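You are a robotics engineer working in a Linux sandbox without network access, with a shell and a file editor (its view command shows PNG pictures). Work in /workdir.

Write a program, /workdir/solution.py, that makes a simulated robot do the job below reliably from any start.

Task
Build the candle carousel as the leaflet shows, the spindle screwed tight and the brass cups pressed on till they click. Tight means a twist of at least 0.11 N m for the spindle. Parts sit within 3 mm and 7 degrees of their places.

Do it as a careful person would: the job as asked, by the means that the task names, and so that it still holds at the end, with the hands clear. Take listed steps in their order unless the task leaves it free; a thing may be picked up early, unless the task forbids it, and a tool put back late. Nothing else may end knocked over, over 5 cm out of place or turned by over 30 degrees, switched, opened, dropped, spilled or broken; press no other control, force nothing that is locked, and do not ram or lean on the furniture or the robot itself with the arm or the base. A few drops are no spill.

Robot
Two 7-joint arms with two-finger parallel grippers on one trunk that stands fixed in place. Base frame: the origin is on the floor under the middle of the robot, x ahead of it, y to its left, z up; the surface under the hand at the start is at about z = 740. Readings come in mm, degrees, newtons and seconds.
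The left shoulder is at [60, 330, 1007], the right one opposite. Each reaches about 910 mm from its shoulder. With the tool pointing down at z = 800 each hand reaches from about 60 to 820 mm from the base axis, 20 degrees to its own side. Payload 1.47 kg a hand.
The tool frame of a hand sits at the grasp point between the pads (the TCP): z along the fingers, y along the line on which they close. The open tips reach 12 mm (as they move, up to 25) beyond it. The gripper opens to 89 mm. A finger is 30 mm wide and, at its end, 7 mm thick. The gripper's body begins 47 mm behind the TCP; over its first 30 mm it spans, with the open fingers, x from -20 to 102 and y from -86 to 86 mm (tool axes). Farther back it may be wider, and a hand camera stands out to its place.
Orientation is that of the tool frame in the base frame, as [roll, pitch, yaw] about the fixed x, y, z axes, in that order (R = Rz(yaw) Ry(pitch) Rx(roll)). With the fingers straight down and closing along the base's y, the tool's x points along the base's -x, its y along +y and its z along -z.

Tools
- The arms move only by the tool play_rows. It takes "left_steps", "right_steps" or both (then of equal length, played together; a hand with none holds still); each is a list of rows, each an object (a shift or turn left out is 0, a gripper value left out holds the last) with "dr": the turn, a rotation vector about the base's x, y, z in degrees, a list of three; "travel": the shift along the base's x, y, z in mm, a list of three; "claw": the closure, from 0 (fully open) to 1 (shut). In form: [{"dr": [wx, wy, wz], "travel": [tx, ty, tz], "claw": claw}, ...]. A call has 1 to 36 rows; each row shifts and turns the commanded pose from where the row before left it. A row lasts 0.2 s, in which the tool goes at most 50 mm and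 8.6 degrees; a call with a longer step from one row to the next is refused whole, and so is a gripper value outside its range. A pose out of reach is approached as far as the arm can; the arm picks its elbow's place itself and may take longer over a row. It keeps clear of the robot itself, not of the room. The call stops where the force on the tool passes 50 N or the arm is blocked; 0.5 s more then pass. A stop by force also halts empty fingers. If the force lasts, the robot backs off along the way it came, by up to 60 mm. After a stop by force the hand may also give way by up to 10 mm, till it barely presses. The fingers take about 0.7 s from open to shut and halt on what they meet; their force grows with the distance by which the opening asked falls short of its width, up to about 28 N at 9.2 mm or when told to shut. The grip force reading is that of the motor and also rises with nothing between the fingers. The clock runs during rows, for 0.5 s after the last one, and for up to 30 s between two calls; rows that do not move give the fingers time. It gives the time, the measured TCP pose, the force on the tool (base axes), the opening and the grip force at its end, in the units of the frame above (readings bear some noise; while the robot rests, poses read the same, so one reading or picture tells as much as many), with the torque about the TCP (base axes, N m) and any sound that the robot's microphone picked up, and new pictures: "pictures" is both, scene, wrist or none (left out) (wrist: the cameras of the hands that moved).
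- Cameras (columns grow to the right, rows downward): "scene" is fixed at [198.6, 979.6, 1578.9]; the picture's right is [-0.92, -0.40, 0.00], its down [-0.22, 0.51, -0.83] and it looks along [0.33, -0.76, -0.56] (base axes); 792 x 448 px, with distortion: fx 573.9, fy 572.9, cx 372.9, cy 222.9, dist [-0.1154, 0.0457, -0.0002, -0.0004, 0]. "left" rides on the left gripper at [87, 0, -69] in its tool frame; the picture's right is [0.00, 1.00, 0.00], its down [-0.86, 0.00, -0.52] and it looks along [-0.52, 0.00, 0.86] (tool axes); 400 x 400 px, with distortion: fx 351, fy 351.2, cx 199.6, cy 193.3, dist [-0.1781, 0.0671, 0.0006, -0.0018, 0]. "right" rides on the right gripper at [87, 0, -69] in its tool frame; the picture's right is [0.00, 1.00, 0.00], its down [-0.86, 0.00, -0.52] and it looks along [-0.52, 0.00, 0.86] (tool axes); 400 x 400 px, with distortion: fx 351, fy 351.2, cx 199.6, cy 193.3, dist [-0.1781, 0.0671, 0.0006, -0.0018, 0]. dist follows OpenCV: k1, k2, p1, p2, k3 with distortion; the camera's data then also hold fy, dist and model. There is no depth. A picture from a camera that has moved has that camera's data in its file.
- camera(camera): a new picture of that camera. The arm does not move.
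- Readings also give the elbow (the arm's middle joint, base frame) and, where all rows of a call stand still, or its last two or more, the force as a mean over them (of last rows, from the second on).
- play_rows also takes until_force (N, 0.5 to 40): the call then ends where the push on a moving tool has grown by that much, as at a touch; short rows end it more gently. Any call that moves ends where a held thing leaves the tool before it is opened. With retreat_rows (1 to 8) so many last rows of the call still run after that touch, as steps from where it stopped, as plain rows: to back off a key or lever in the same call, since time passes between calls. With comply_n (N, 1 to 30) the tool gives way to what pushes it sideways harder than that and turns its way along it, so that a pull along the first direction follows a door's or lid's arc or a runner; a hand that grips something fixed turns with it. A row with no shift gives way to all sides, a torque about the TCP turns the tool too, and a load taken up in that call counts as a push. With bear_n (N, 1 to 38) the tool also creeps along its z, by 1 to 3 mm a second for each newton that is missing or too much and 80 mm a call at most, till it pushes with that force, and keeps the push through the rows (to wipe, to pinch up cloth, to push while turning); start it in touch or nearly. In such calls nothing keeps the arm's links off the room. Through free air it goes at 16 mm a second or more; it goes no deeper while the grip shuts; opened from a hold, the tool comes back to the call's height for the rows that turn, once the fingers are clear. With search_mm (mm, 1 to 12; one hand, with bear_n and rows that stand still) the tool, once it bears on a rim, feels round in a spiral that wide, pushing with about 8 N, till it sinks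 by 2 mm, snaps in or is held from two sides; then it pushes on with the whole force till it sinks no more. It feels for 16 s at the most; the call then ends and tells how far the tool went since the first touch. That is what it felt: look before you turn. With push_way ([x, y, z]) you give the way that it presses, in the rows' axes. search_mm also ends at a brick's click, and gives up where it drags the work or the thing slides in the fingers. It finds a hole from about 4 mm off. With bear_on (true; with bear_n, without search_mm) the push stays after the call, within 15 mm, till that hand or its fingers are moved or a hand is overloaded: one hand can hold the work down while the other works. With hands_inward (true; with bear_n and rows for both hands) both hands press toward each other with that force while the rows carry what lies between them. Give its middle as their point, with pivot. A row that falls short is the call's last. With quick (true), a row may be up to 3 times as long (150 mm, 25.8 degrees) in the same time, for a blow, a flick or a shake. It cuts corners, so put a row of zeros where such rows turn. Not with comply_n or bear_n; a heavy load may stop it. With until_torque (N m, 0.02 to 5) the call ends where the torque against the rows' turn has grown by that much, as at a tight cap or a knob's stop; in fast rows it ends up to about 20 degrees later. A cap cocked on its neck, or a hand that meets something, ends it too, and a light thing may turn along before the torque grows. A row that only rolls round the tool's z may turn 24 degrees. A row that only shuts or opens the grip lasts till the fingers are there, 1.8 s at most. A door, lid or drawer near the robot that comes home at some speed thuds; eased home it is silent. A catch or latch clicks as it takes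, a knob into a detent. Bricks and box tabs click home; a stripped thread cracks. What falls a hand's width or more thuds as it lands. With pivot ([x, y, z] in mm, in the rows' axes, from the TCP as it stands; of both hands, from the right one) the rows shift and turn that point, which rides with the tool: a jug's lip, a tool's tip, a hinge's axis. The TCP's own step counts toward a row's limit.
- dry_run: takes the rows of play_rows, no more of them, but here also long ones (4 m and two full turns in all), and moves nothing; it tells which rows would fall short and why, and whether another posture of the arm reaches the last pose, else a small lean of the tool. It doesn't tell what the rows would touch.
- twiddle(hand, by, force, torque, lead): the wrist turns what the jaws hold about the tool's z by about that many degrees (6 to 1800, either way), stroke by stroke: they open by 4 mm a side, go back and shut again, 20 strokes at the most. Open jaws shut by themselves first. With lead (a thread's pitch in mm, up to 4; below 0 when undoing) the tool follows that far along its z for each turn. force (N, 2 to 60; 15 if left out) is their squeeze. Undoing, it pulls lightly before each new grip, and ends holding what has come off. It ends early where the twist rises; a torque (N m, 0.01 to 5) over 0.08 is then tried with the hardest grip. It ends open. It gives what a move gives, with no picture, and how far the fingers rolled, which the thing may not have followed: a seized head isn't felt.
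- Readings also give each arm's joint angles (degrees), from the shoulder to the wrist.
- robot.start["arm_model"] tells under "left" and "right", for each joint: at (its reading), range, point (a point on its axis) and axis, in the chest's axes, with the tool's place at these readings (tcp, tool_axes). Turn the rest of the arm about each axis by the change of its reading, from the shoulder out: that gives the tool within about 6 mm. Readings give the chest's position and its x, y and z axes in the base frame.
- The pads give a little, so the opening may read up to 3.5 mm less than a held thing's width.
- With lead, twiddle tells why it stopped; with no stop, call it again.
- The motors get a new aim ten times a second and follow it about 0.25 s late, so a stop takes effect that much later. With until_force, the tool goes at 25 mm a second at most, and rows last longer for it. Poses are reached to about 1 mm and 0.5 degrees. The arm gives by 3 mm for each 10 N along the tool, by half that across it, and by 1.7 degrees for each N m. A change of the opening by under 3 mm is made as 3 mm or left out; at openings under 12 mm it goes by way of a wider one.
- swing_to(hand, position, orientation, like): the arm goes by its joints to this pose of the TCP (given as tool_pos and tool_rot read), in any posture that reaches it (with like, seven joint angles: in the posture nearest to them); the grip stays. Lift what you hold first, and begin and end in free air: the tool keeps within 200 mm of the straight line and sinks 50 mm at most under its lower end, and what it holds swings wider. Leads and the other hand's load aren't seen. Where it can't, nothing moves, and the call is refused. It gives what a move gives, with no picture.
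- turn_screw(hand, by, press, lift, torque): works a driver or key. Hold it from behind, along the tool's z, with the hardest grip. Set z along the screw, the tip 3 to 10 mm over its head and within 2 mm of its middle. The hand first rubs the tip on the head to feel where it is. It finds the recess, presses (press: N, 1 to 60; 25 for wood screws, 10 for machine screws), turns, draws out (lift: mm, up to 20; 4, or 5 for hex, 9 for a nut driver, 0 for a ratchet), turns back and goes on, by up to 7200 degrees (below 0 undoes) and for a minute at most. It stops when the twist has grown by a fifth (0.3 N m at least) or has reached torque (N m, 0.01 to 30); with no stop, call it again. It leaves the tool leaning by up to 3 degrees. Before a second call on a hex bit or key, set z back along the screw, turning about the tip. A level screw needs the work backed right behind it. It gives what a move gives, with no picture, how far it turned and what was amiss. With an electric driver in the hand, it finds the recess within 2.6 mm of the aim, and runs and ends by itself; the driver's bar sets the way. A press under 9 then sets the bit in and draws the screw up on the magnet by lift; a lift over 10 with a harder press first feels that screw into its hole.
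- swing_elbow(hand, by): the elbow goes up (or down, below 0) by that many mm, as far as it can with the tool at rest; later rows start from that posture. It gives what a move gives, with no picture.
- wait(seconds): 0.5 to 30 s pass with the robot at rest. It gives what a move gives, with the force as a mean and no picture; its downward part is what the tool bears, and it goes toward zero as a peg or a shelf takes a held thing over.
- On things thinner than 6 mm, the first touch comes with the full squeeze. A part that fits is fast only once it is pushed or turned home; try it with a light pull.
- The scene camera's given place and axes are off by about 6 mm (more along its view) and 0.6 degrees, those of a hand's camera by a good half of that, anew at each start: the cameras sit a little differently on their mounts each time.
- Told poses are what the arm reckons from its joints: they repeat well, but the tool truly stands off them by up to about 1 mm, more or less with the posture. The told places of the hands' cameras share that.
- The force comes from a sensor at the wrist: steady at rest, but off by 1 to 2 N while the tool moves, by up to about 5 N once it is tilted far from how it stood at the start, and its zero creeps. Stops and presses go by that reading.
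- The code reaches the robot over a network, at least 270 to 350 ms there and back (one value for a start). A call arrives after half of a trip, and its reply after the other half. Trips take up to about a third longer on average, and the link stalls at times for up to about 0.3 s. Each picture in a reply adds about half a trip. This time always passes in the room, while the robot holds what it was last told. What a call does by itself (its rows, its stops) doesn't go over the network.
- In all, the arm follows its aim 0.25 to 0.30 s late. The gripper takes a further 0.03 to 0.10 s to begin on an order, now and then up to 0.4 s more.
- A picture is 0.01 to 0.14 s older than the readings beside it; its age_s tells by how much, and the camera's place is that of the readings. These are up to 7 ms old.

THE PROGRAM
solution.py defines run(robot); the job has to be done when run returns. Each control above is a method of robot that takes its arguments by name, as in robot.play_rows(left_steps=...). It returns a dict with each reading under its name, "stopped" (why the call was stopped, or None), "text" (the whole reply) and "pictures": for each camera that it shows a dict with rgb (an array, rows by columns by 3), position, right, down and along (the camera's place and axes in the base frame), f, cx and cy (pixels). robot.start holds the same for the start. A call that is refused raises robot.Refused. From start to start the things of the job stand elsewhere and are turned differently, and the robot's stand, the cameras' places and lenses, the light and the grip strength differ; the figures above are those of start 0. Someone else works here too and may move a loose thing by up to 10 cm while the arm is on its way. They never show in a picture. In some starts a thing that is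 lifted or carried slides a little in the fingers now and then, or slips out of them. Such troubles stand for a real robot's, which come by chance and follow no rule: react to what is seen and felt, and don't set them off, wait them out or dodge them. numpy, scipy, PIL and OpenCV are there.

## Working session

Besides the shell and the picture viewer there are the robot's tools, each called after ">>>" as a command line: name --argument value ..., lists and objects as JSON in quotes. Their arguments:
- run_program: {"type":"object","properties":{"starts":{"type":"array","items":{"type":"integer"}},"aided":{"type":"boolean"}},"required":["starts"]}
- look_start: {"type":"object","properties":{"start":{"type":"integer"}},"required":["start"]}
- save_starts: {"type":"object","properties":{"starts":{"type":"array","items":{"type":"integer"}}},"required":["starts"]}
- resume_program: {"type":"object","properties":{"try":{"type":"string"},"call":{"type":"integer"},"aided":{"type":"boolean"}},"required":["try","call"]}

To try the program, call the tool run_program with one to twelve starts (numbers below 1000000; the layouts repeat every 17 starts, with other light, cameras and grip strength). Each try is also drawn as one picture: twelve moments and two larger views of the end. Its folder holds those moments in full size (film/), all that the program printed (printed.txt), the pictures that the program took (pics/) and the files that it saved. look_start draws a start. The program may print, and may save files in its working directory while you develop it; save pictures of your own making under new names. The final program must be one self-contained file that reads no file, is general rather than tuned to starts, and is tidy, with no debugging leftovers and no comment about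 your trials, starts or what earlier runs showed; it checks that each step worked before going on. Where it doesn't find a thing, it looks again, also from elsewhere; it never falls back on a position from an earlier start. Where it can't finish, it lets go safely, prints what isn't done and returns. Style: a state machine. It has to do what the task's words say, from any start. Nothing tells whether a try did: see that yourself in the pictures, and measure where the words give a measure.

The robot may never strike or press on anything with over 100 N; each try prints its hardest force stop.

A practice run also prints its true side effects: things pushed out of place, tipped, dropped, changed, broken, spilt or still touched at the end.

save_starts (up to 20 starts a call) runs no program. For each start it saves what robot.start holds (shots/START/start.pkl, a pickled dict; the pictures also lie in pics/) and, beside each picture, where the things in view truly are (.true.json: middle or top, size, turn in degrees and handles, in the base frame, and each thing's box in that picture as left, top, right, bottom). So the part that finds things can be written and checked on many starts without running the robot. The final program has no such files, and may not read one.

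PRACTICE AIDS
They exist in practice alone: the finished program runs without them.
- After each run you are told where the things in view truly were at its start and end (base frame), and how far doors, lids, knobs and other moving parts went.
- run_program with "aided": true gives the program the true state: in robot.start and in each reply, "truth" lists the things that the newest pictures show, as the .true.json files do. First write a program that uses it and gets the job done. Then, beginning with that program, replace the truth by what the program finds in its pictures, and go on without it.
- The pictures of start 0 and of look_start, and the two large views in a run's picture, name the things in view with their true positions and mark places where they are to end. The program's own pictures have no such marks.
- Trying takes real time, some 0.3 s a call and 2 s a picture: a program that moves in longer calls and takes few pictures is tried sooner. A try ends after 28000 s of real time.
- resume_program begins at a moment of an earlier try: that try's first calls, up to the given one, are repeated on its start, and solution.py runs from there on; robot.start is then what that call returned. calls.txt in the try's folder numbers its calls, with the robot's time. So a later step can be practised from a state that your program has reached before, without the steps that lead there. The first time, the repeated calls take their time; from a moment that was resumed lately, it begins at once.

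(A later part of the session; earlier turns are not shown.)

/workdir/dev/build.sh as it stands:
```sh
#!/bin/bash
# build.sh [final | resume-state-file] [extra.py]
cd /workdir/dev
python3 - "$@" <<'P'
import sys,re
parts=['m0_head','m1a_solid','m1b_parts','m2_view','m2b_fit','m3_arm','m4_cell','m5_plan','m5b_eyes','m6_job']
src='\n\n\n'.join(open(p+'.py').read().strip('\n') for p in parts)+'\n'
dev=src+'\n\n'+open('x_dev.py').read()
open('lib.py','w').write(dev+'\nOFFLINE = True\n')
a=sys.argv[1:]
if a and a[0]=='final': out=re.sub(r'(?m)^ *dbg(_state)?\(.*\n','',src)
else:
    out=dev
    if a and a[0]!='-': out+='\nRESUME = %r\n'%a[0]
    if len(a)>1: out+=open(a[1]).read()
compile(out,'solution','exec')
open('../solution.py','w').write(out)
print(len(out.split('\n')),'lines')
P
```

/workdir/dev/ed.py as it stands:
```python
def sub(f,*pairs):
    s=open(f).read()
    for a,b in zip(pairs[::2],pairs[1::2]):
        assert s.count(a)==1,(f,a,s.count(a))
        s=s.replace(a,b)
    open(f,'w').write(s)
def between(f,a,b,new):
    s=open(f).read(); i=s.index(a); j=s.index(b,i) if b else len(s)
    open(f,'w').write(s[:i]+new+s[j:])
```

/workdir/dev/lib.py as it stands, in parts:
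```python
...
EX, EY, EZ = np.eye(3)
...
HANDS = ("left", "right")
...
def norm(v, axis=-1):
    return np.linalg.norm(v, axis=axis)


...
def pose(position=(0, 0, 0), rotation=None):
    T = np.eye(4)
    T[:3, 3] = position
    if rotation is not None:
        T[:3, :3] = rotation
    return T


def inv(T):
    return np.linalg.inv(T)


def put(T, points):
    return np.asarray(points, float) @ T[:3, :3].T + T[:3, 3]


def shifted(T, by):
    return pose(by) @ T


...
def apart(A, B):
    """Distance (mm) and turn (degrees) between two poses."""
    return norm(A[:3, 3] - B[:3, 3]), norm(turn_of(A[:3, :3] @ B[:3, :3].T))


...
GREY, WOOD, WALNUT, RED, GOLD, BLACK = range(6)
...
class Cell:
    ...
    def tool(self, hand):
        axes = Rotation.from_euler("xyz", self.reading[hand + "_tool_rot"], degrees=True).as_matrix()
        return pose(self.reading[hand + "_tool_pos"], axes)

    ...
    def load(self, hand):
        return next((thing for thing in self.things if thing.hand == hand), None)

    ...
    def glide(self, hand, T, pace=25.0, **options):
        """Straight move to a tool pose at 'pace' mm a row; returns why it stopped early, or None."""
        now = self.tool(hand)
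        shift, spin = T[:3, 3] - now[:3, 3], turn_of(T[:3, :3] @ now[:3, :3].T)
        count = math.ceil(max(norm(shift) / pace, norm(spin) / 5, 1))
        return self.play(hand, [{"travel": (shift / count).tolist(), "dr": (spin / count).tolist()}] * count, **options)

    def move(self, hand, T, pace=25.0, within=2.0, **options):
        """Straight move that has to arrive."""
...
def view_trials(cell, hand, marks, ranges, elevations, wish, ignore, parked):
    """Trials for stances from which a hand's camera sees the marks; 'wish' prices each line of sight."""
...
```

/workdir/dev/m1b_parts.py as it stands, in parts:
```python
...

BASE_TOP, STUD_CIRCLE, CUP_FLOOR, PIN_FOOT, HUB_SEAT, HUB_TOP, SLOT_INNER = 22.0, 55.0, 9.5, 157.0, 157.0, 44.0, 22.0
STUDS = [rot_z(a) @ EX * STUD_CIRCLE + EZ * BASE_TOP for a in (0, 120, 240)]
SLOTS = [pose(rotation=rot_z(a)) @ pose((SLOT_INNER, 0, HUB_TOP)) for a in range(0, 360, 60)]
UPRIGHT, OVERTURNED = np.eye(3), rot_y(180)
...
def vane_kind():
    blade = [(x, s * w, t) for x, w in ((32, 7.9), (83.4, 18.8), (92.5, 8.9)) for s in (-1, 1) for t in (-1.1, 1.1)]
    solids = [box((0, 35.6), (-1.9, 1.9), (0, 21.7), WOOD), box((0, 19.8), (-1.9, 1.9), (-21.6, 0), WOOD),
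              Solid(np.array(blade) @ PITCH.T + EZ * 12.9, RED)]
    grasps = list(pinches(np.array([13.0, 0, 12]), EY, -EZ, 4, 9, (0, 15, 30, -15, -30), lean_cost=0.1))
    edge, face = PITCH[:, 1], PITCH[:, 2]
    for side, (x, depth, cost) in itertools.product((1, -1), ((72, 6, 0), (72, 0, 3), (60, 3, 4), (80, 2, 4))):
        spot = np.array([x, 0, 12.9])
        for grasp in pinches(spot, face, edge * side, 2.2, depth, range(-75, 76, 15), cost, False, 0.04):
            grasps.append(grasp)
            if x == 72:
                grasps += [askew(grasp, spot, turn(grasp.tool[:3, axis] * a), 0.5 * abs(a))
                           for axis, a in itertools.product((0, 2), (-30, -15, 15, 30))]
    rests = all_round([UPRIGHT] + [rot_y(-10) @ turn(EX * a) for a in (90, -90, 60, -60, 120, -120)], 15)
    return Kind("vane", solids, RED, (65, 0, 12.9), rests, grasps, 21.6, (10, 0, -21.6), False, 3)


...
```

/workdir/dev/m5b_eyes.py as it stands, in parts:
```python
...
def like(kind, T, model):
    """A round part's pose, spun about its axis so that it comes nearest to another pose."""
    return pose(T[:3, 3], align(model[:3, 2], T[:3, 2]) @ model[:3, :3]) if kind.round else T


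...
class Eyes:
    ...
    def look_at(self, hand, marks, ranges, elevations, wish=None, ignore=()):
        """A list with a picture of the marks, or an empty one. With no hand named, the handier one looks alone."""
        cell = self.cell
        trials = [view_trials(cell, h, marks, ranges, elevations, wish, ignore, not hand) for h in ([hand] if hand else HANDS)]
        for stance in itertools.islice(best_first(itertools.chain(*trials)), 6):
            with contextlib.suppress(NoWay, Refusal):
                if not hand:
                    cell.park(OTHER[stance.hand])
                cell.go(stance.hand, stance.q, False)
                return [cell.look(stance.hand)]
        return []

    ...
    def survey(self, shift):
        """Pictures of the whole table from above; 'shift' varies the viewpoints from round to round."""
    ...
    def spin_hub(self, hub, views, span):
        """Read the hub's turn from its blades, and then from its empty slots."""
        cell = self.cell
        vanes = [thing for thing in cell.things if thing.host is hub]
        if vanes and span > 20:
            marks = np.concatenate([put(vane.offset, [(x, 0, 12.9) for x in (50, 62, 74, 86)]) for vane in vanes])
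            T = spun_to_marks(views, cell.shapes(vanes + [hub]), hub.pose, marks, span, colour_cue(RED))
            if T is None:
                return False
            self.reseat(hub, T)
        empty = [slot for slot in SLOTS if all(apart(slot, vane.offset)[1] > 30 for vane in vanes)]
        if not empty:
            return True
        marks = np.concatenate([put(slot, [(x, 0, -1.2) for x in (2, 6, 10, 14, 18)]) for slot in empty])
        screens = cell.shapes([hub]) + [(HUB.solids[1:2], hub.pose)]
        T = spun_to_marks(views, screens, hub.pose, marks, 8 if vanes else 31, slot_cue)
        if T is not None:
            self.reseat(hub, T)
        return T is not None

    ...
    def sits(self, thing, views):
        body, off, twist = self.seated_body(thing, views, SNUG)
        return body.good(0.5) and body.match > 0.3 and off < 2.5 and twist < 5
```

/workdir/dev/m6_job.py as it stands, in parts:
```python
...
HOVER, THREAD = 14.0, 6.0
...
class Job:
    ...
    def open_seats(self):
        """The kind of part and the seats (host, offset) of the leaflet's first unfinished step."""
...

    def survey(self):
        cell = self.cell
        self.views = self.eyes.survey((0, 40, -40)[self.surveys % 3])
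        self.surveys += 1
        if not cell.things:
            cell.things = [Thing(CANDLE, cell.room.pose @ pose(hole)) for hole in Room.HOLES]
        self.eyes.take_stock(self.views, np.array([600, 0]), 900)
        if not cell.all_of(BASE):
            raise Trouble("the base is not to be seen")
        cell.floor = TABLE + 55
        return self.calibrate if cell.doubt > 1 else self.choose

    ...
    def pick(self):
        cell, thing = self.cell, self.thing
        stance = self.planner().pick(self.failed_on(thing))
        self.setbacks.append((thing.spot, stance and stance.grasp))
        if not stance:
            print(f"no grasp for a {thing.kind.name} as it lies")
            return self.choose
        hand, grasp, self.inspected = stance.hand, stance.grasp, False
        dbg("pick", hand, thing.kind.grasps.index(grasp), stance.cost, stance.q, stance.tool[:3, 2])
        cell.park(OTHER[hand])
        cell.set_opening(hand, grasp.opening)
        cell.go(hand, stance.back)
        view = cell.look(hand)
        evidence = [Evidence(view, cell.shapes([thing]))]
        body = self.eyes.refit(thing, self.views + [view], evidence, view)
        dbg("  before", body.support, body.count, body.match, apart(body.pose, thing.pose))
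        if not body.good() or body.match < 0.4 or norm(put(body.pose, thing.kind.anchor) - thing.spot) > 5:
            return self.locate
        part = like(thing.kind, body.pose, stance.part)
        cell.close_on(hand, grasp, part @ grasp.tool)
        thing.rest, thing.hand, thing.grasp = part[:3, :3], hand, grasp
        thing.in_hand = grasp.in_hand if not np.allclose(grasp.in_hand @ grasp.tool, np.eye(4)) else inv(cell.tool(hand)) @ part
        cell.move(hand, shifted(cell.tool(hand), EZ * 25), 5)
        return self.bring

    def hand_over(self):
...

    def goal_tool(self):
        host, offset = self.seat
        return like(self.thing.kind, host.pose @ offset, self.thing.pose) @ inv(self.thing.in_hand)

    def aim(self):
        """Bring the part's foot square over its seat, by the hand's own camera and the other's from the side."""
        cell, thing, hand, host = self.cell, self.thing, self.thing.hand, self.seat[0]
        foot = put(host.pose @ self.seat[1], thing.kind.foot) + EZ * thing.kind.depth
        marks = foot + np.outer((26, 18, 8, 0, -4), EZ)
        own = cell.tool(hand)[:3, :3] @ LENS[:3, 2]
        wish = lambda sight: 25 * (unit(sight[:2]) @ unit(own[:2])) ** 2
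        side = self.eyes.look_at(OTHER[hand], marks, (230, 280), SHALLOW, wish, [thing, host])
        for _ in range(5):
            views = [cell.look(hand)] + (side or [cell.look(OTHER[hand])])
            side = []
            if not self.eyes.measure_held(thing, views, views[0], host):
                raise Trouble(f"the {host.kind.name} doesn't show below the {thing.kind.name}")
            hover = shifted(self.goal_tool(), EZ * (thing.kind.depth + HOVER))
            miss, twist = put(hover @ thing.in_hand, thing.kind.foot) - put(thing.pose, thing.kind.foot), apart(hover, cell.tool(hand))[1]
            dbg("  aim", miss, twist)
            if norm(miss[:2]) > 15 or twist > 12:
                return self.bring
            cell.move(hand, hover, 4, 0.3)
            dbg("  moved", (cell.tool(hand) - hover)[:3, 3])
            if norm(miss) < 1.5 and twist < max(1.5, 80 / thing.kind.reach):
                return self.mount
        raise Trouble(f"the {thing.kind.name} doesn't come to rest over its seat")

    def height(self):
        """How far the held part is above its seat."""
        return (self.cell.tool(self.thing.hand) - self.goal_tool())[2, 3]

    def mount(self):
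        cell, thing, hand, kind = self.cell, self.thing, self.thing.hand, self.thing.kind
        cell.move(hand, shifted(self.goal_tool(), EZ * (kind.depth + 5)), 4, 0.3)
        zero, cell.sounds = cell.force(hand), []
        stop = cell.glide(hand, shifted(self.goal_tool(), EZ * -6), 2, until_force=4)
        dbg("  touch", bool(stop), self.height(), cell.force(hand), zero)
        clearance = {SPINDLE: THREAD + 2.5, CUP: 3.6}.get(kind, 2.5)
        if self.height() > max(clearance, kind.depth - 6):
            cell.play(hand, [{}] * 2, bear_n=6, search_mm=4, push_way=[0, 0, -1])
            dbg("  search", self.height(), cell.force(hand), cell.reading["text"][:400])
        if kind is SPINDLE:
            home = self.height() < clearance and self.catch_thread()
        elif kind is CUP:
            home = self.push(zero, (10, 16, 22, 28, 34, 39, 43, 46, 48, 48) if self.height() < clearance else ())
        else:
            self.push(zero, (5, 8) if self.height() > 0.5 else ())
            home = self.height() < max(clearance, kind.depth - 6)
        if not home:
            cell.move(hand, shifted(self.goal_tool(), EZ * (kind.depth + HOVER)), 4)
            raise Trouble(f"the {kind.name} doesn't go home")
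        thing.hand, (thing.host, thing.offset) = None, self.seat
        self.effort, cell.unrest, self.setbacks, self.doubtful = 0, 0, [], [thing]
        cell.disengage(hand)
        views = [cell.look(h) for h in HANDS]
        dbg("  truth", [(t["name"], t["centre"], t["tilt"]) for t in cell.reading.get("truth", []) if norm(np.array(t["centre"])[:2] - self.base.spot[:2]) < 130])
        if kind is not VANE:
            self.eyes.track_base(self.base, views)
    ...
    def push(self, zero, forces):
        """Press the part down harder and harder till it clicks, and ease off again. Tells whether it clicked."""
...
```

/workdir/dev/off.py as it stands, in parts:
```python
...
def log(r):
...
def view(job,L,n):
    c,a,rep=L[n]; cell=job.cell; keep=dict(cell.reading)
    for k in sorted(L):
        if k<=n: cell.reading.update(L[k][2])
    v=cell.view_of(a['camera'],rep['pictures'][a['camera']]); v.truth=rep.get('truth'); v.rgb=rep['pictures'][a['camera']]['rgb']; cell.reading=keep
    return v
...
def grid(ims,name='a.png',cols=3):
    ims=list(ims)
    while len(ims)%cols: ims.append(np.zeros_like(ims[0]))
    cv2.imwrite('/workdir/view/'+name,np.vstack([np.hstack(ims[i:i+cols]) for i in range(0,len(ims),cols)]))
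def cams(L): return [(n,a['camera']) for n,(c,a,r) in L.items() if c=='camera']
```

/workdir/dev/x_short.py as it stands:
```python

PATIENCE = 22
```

View /workdir/runs/016_start0/film.png

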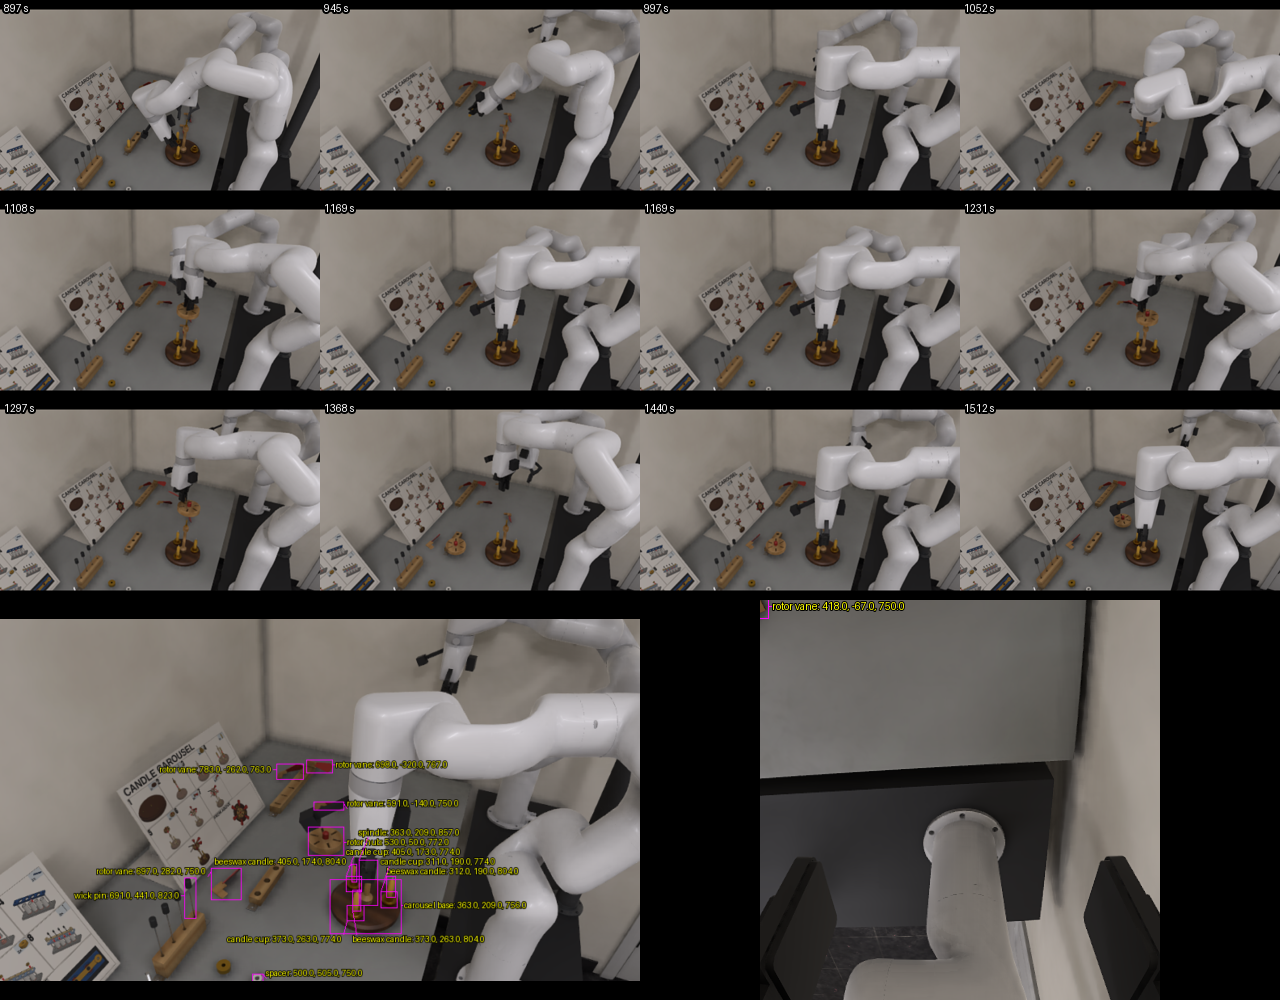

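```bash
cd /workdir/dev; grep -v '^  File\|^    \|^$' ../runs/016_start0/dbg.txt | cut -c1-250 | sed -n 150,215p; cat > t7.py <<'E'
from off import *
L=log(16)
print(cams(L))
ims=[]
for n,c in cams(L):
    if 600<n<670:
        im=np.ascontiguousarray(L[n][2]['pictures'][c]['rgb'][::-1,::-1,::-1]); cv2.putText(im,'%d %s'%(n,c),(5,15),0,0.5,(255,255,255)); ims.append(im)
grid(ims,'a.png',4)
E
python3 t7.py
```

```text
   swing dq 14.1 [17.4 1.90 -13.7 126.4 -103.6 -47.2 -42.3] [31.5 1.98 -27.8 126.3 -103.4 -47.5 -42.1]
  held vane 0.82 165 0.40 [-0.16 0.72 -0.47] (0.87 0.56)
  host hub 0.07 12 [2.45 -5.46 7.51] (9.60 7.40) ([0.00 -0.00 0.00] [-0.49 3.15 0.11])
TROUBLE Traceback (most recent call last):
<run_path>.Trouble: the hub doesn't show below the vane
== recover call 651 t 1285 real 358 cpu 65 vane
== inspect call 652 t 1288 real 361 cpu 65 vane
== survey call 660 t 1303 real 377 cpu 66 vane
   call 661 play_rows None (heard: thud, thud)
  refit vane [558.6 -368.6 753.3] 0.97 114 0.82 3895.6
  refit vane [678.3 -319.5 778.0] 0.98 57 0.74 2239.1
  refit vane [571.8 -152.1 753.3] 0.96 109 0.81 3732.0
  refit vane [399.7 -52.4 753.2] 0.98 131 0.85 4506.8
  refit vane [769.2 -277.7 771.2] 0.95 101 0.79 2522.1
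== choose call 683 t 1345 real 408 cpu 72 vane
== bring call 683 t 1345 real 408 cpu 72 vane
bring 21.7 [34.0 -19.3 -9.85 130.5 -3.43 71.4 0.00] [-0.05 0.02 -1.00]
== aim call 684 t 1350 real 411 cpu 72 vane
   swing dq 8.42 [37.5 5.20 -1.70 96.1 -149.1 -54.4 -56.8] [45.0 5.49 -10.1 96.0 -147.9 -55.2 -58.0]
  held vane 0.00 0 -0.65 [0.00 0.66 0.00] (0.66 0.32)
TROUBLE Traceback (most recent call last):
<run_path>.Trouble: the vane doesn't show in the left hand
== recover call 690 t 1360 real 419 cpu 75 vane
   refused the vane has slipped out of the fingers None None None
TROUBLE Traceback (most recent call last):
<run_path>.Trouble: the vane has slipped out of the fingers
== recover call 690 t 1364 real 421 cpu 75 vane
== inspect call 692 t 1368 real 423 cpu 75 vane
  host cup 0.79 19 [0.59 0.55 0.30] (0.86 0.82) ([-0.55 0.14 -0.48] [-0.45 -0.30 -0.02])
  seated candle 0.91 29 0.39 1201.4 [-0.21 -0.79 -0.65] [-0.59 -0.17 -0.00]
  host cup 0.71 24 [-1.48 0.72 0.34] (1.68 5.41) ([0.58 -0.07 -0.21] [0.51 0.02 -0.50])
  seated candle 0.95 35 0.49 1106.0 [0.46 -0.14 -1.15] [0.10 -0.00 0.00]
  host cup 0.82 23 [0.88 -0.41 0.13] (0.97 2.35) ([0.81 -0.20 -0.28] [0.38 -0.69 -1.38])
  seated candle 0.97 35 0.37 1169.5 [-0.18 -0.14 -1.11] [0.12 -0.05 0.00]
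  host spindle 0.99 119 [-3.08 -0.40 0.36] (3.13 2.32) ([3.15 -0.15 -1.93] [2.61 1.32 -3.09])
  seated hub 0.12 7 -0.58 4684.8 [4.00 3.04 -3.06] [-1.17 2.26 0.00]
== choose call 699 t 1380 real 432 cpu 77 vane
== check_seat call 699 t 1380 real 432 cpu 77 hub
  host spindle 0.96 107 [4.13 1.82 -0.32] (4.52 1.02) ([0.13 -1.13 -1.94] [-0.17 -0.26 -0.81])
  seated hub 0.01 2 -0.74 11860.6 [-2.52 -3.57 -0.67] [0.63 0.38 0.00]
  host spindle 0.94 96 [-0.33 -1.24 -0.51] (1.38 4.70) ([0.55 -0.30 -0.61] [-0.29 0.28 -0.87])
  seated hub 0.01 3 -0.76 12677.0 [9.64 9.21 -2.44] [0.78 9.87 0.00]
== locate call 703 t 1388 real 437 cpu 78 hub
   swing dq 6.51 [43.7 10.7 1.40 113.4 -13.0 88.7 -121.3] [49.8 10.7 -5.11 113.6 -12.2 88.3 -122.0]
  refit hub [365.2 207.4 775.7] 0.11 13 -0.15 9630.5
  refit vane [442.8 166.6 772.4] 0.03 3 -0.44 1835.3
  search hub [324.5 250.8 755.0] 46 None
  search hub [356.8 282.9 755.0] 24 None
  search hub [340.9 118.3 755.0] 23 None
  search hub [296.1 210.2 755.0] 23 None
  search hub [455.0 233.9 755.0] 22 None
  search hub [286.1 265.8 755.0] 20 None
== survey call 708 t 1402 real 451 cpu 84 hub
  refit vane [558.9 -367.0 753.5] 0.93 140 0.77 5193.1
  refit vane [678.6 -319.2 777.7] 1.00 85 0.70 3960.5
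  refit vane [572.7 -151.3 753.5] 0.94 156 0.72 4303.3
  refit vane [401.3 -52.5 753.8] 0.89 116 0.74 4163.8
  refit vane [770.0 -276.8 771.8] 0.94 109 0.64 3361.0
  search hub [549.0 281.8 755.0] 231 ([577.3 288.0 775.4] 0.99 142 0.61)
  search vane [706.4 253.8 755.0] 80 ([705.5 259.7 755.1] 0.98 131 0.88)
== choose call 729 t 1440 real 477 cpu 88 hub
== locate call 729 t 1440 real 477 cpu 88 hub
  refit hub [577.3 288.0 775.4] 1.00 250 0.63 14298.5
  refit vane [705.5 259.7 755.1] 0.92 162 0.81 2939.2
== pick call 734 t 1454 real 486 cpu 89 hub
pick left 0 3.97 [11.5 21.4 -6.94 116.8 3.80 42.0 -126.0] [0.00 -0.00 -1.00]
[(429, 'left'), (432, 'left'), (435, 'left'), (453, 'right'), (454, 'left'), (459, 'left'), (460, 'right'), (473, 'left'), (474, 'right'), (481, 'right'), (483, 'right'), (486, 'right'), (500, 'left'), (501, 'right'), (504, 'right'), (505, 'left'), (521, 'left'), (522, 'right'), (526, 'left'), (528, 'left'), (531, 'left'), (543, 'right'), (544, 'left'), (549, 'left'), (550, 'right'), (565, 'left'), (566, 'right'), (569, 'right'), (571, 'right'), (573, 'right'), (575, 'right'), (579, 'right'), (589, 'right'), (592, 'left'), (594, 'left'), (603, 'right'), (604, 'left'), (608, 'right'), (609, 'left'), (614, 'left'), (615, 'right'), (628, 'left'), (629, 'right'), (634, 'left'), (636, 'left'), (638, 'left'), (650, 'right'), (651, 'left'), (658, 'left'), (660, 'left'), (663, 'left'), (666, 'left'), (668, 'left'), (670, 'left'), (676, 'right'), (678, 'right'), (680, 'right'), (683, 'right'), (689, 'right'), (690, 'left'), (697, 'left'), (699, 'left'), (701, 'left'), (703, 'left'), (705, 'left'), (708, 'left'), (713, 'left'), (715, 'left'), (717, 'left'), (719, 'left'), (723, 'right'), (725, 'right'), (727, 'right'), (729, 'right'), (732, 'left'), (734, 'left'),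 (737, 'left'), (748, 'right'), (749, 'left'), (754, 'left'), (755, 'right')]
```

View /workdir/view/a.png

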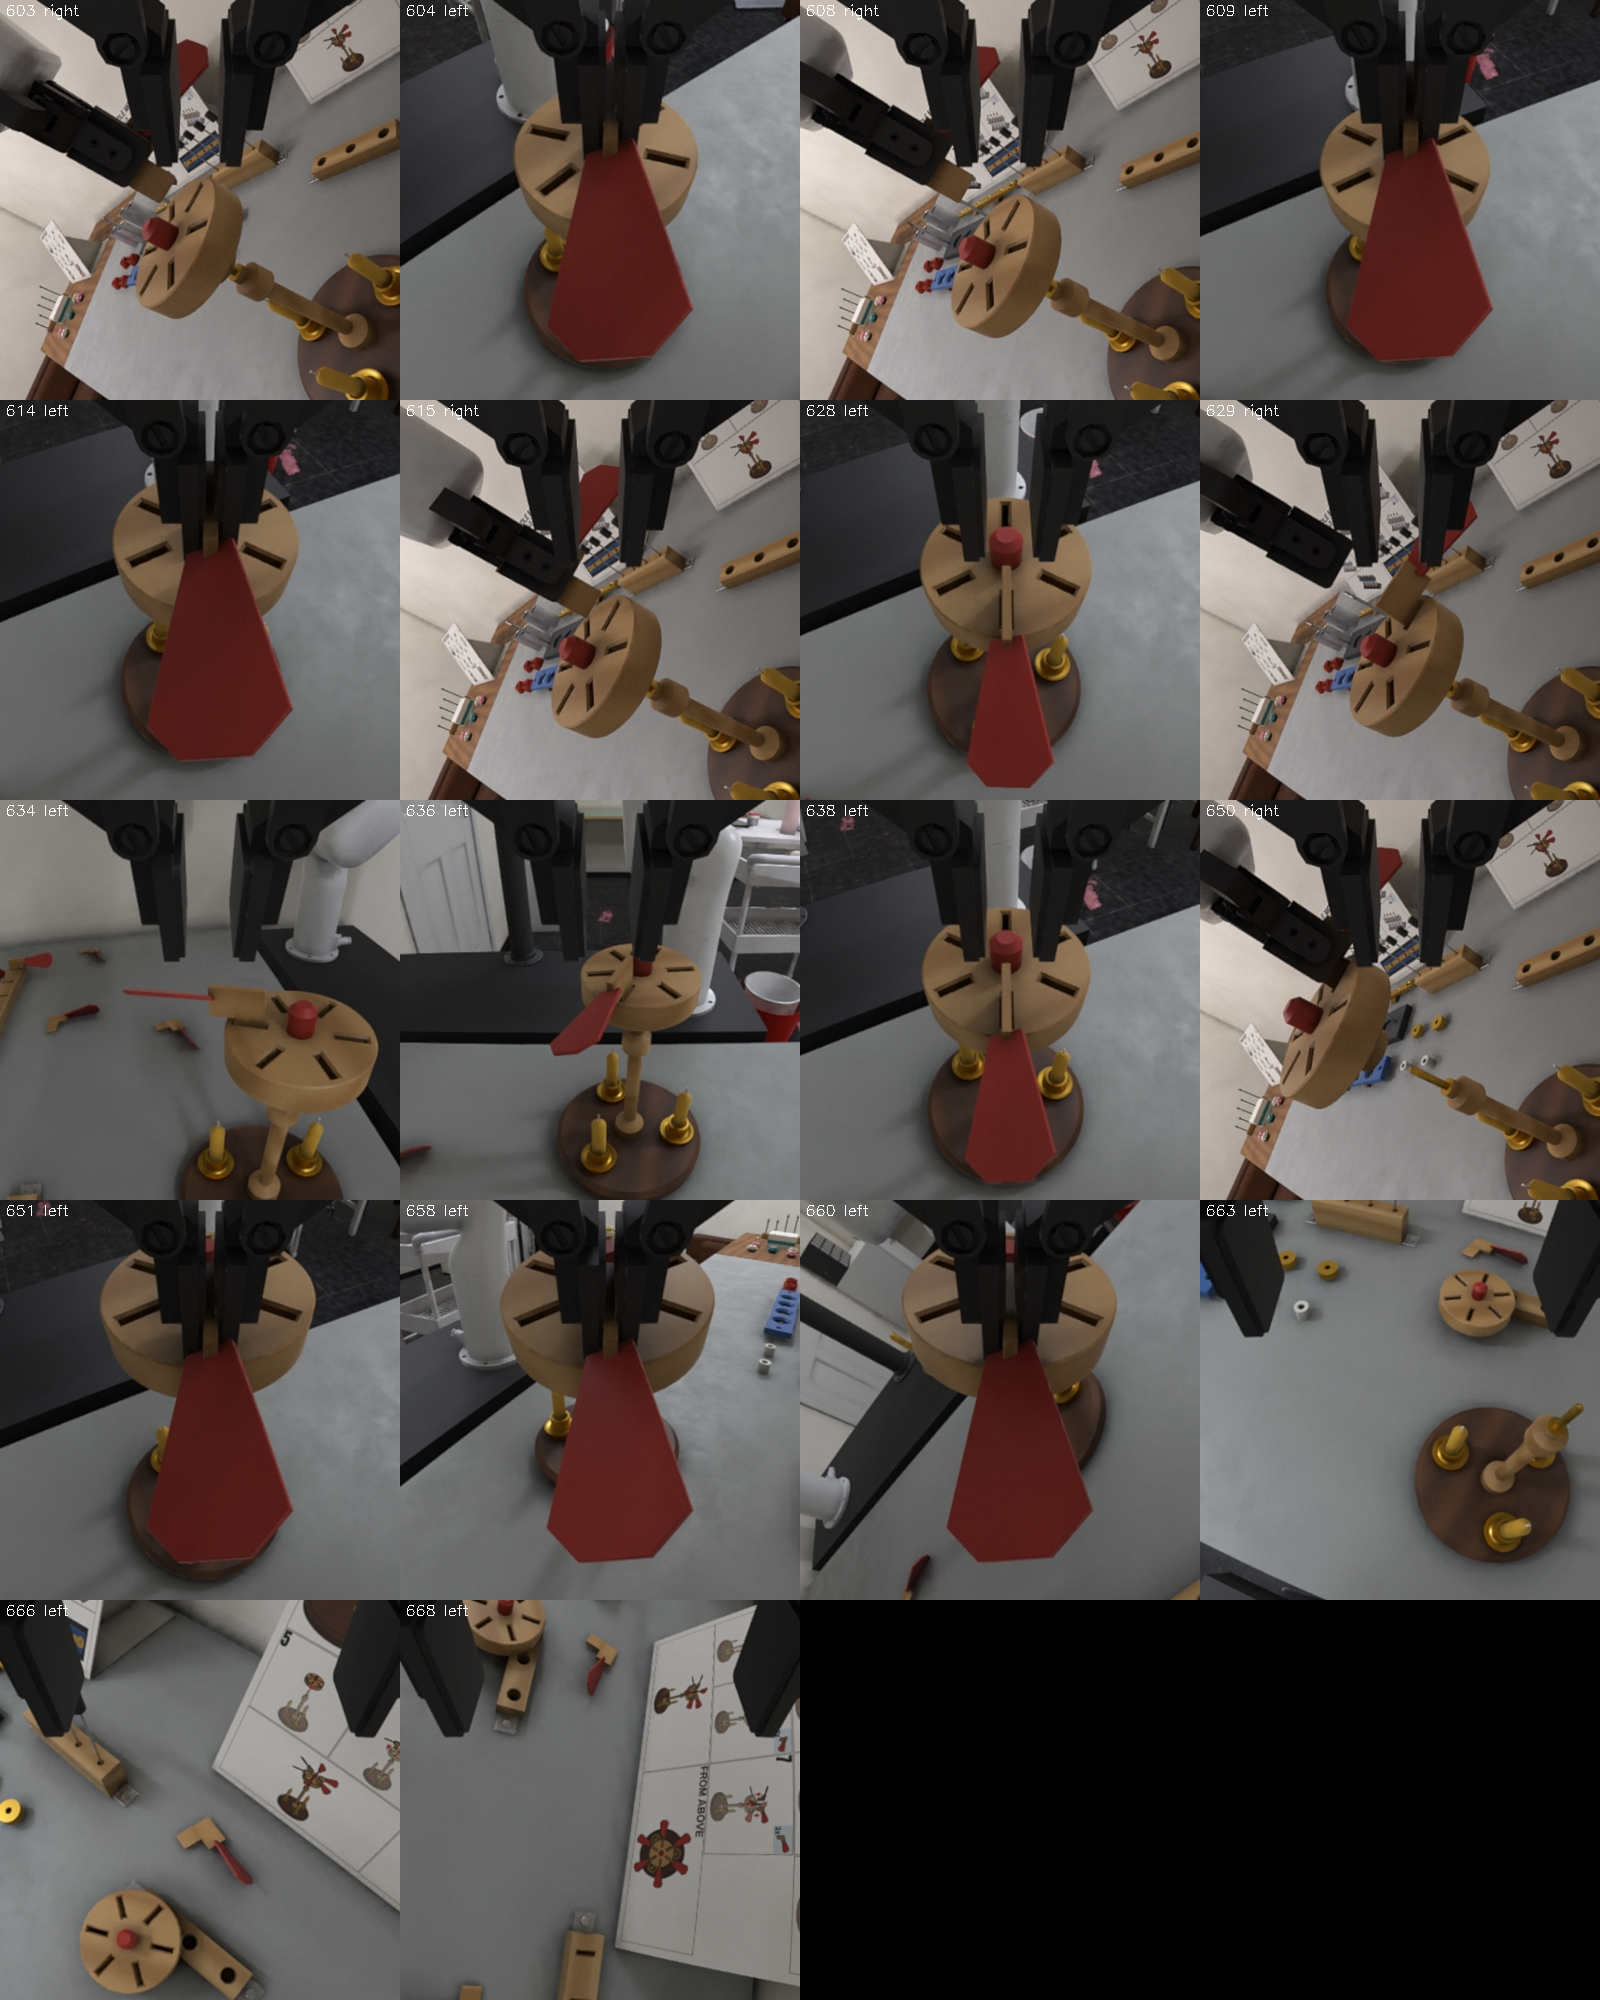

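```bash
cd /workdir/dev
python3 - <<'P'
from ed import *
sub('m1b_parts.py','BASE_TOP, STUD_CIRCLE, CUP_FLOOR, PIN_FOOT, HUB_SEAT, HUB_TOP, SLOT_INNER = 22.0, 55.0, 9.5, 157.0, 157.0, 44.0, 22.0',
'BASE_TOP, STUD_CIRCLE, CUP_FLOOR, PIN_FOOT, HUB_SEAT = 22.0, 55.0, 9.5, 157.0, 168.3\nHUB_TOP, SLOT_INNER, SLOT_DEPTH, TAB = 44.0, 22.0, 17.5, 21.6',
'pose((SLOT_INNER, 0, HUB_TOP))','pose((SLOT_INNER, 0, HUB_TOP - SLOT_DEPTH + TAB))',
'(-21.6, 0), WOOD)','(-TAB, 0), WOOD)','rests, grasps, 21.6, (10, 0, -21.6), False, 3)','rests, grasps, SLOT_DEPTH, (10, 0, -TAB), False, 3)')
sub('m5b_eyes.py','[(x, 0, -1.2) for x in (2, 6, 10, 14, 18)]','[(x, 0, SLOT_DEPTH - TAB - 1.2) for x in (2, 6, 10, 14, 18)]',
'''        trials = [view_trials(cell, h, marks, ranges, elevations, wish, ignore, not hand) for h in ([hand] if hand else HANDS)]
''','''        hands = [h for h in HANDS if hand in (h, None) and not cell.load(h)]
        trials = [view_trials(cell, h, marks, ranges, elevations, wish, ignore, not hand) for h in hands]
''','With no hand named, the handier one looks alone.','With no hand named, the handier free one looks alone.',
'off < 2.5 and twist < 5','off < 2.5 and twist < 5.5')
sub('m6_job.py','''    def survey(self):
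        cell = self.cell
''','''    def survey(self):
        cell = self.cell
        if any(thing.hand for thing in cell.things):
            return self.put_down
''','''    def goal_tool(self):
        host, offset = self.seat
        return like(self.thing.kind, host.pose @ offset, self.thing.pose) @ inv(self.thing.in_hand)
''','''    def goal_tool(self, height=0.0):
        """The tool's pose with the held part at a height over its seat."""
        host, offset = self.seat
        return like(self.thing.kind, host.pose @ offset @ pose(EZ * height), self.thing.pose) @ inv(self.thing.in_hand)
''','hover = shifted(self.goal_tool(), EZ * (thing.kind.depth + HOVER))','hover = self.goal_tool(thing.kind.depth + HOVER)',
'''80 / thing.kind.reach):
                return self.mount''','''80 / thing.kind.reach):
                cell.move(hand, self.goal_tool(thing.kind.depth + 5), 4, 0.3)
                return self.mount''',
'''        cell.move(hand, shifted(self.goal_tool(), EZ * (kind.depth + 5)), 4, 0.3)
''','','cell.glide(hand, shifted(self.goal_tool(), EZ * -6), 2, until_force=4)','cell.glide(hand, self.goal_tool(-6), 2, until_force=4)',
'cell.move(hand, shifted(self.goal_tool(), EZ * (kind.depth + HOVER)), 4)','cell.move(hand, self.goal_tool(kind.depth + HOVER), 4)',
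'''            self.push(zero, (5, 8) if self.height() > 0.5 else ())
            home = self.height() < max(clearance, kind.depth - 6)''','''            self.push(zero, (5, 8) if self.height() > 0.5 else ())
            home = self.height() < clearance''',
'''        thing.rest, thing.hand, thing.grasp = part[:3, :3], hand, grasp
''','''        thing.rest, thing.hand, thing.grasp, self.seat = part[:3, :3], hand, grasp, self.seat_under(thing)
''','''        cell.move(hand, shifted(cell.tool(hand), EZ * 25), 5)
        return self.bring
''','''        if self.seat:
            return self.mount
        cell.move(hand, shifted(cell.tool(hand), EZ * 25), 5)
        return self.bring

    def seat_under(self, thing):
        """The open seat that a part has entered part of the way, if any."""
        kind, seats = self.open_seats()
        for host, offset in seats if thing.kind is kind else ():
            seat = host.pose @ offset
            foot = put(inv(seat) @ thing.pose, kind.foot) - kind.foot
            if norm(foot[:2]) < 4 and abs(foot[2]) < kind.depth - 2 and apart(like(kind, thing.pose, seat), seat)[1] < 10:
                return host, offset
        return None
''')
P
./build.sh /workdir/runs/016_start0/state_0498_aim.pkl x_short.py
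```

```text
2313 lines
```

>>> resume_program --try "016_start0" --call 498 --aided true

```text
start 0: the program ran to its end; ended at 1744 s after 409 calls; force stops 0; side effects: none; picture: runs/017_start0/film.png
truly, at the start (base frame, mm): carousel base middle [587.0, 17.0, 756.0], turned -89.0 degrees; beeswax candle middle [610.0, 295.0, 777.0], turned -90.0 degrees; beeswax candle middle [610.0, 245.0, 777.0], turned -90.0 degrees; beeswax candle middle [610.0, 195.0, 777.0], turned -90.0 degrees; rotor hub middle [476.0, -269.0, 772.0], turned -162.0 degrees; rotor vane middle [412.0, 49.0, 750.0], turned 97.0 degrees; rotor vane middle [418.0, -67.0, 750.0], turned 106.0 degrees; rotor vane middle [591.0, -140.0, 750.0], turned -179.0 degrees; rotor vane middle [576.0, -381.0, 750.0], turned 108.0 degrees; rotor vane middle [783.0, -262.0, 763.0], turned -164.0 degrees; rotor vane middle [698.0, -320.0, 767.0], turned -180.0 degrees; candle cup middle [498.0, -165.0, 752.0], turned -30.0 degrees; candle cup middle [659.0, 269.0, 752.0], turned -128.0 degrees; candle cup middle [729.0, 274.0, 752.0], turned 19.0 degrees; spindle middle [704.0, 254.0, 754.0], turned 98.0 degrees; wick pin middle [691.0, 441.0, 823.0], turned -90.0 degrees
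truly, at the end (base frame, mm): carousel base middle [364.0, 211.0, 756.0], turned -10.0 degrees; beeswax candle middle [312.0, 192.0, 804.0], turned -7.0 degrees; beeswax candle middle [374.0, 265.0, 804.0], turned 117.0 degrees; beeswax candle middle [406.0, 175.0, 804.0], turned 28.0 degrees; rotor hub middle [364.0, 211.0, 962.0], turned 129.0 degrees; rotor vane middle [295.0, 201.0, 978.0], turned -171.0 degrees; rotor vane middle [388.0, 275.0, 978.0], turned 69.0 degrees; rotor vane middle [406.0, 157.0, 978.0], turned -51.0 degrees; rotor vane middle [338.0, 147.0, 978.0], turned -111.0 degrees; rotor vane middle [432.0, 221.0, 978.0], turned 9.0 degrees; rotor vane middle [321.0, 265.0, 978.0], turned 129.0 degrees; candle cup middle [312.0, 192.0, 774.0], turned -113.0 degrees; candle cup middle [406.0, 175.0, 774.0], turned -154.0 degrees; candle cup middle [374.0, 265.0, 774.0], turned -73.0 degrees; spindle middle [364.0, 211.0, 857.0], turned 83.0 degrees; spacer middle [500.0, 505.0, 750.0], turned -90.0 degrees
mount: the hub doesn't go home
The carousel is built.
```

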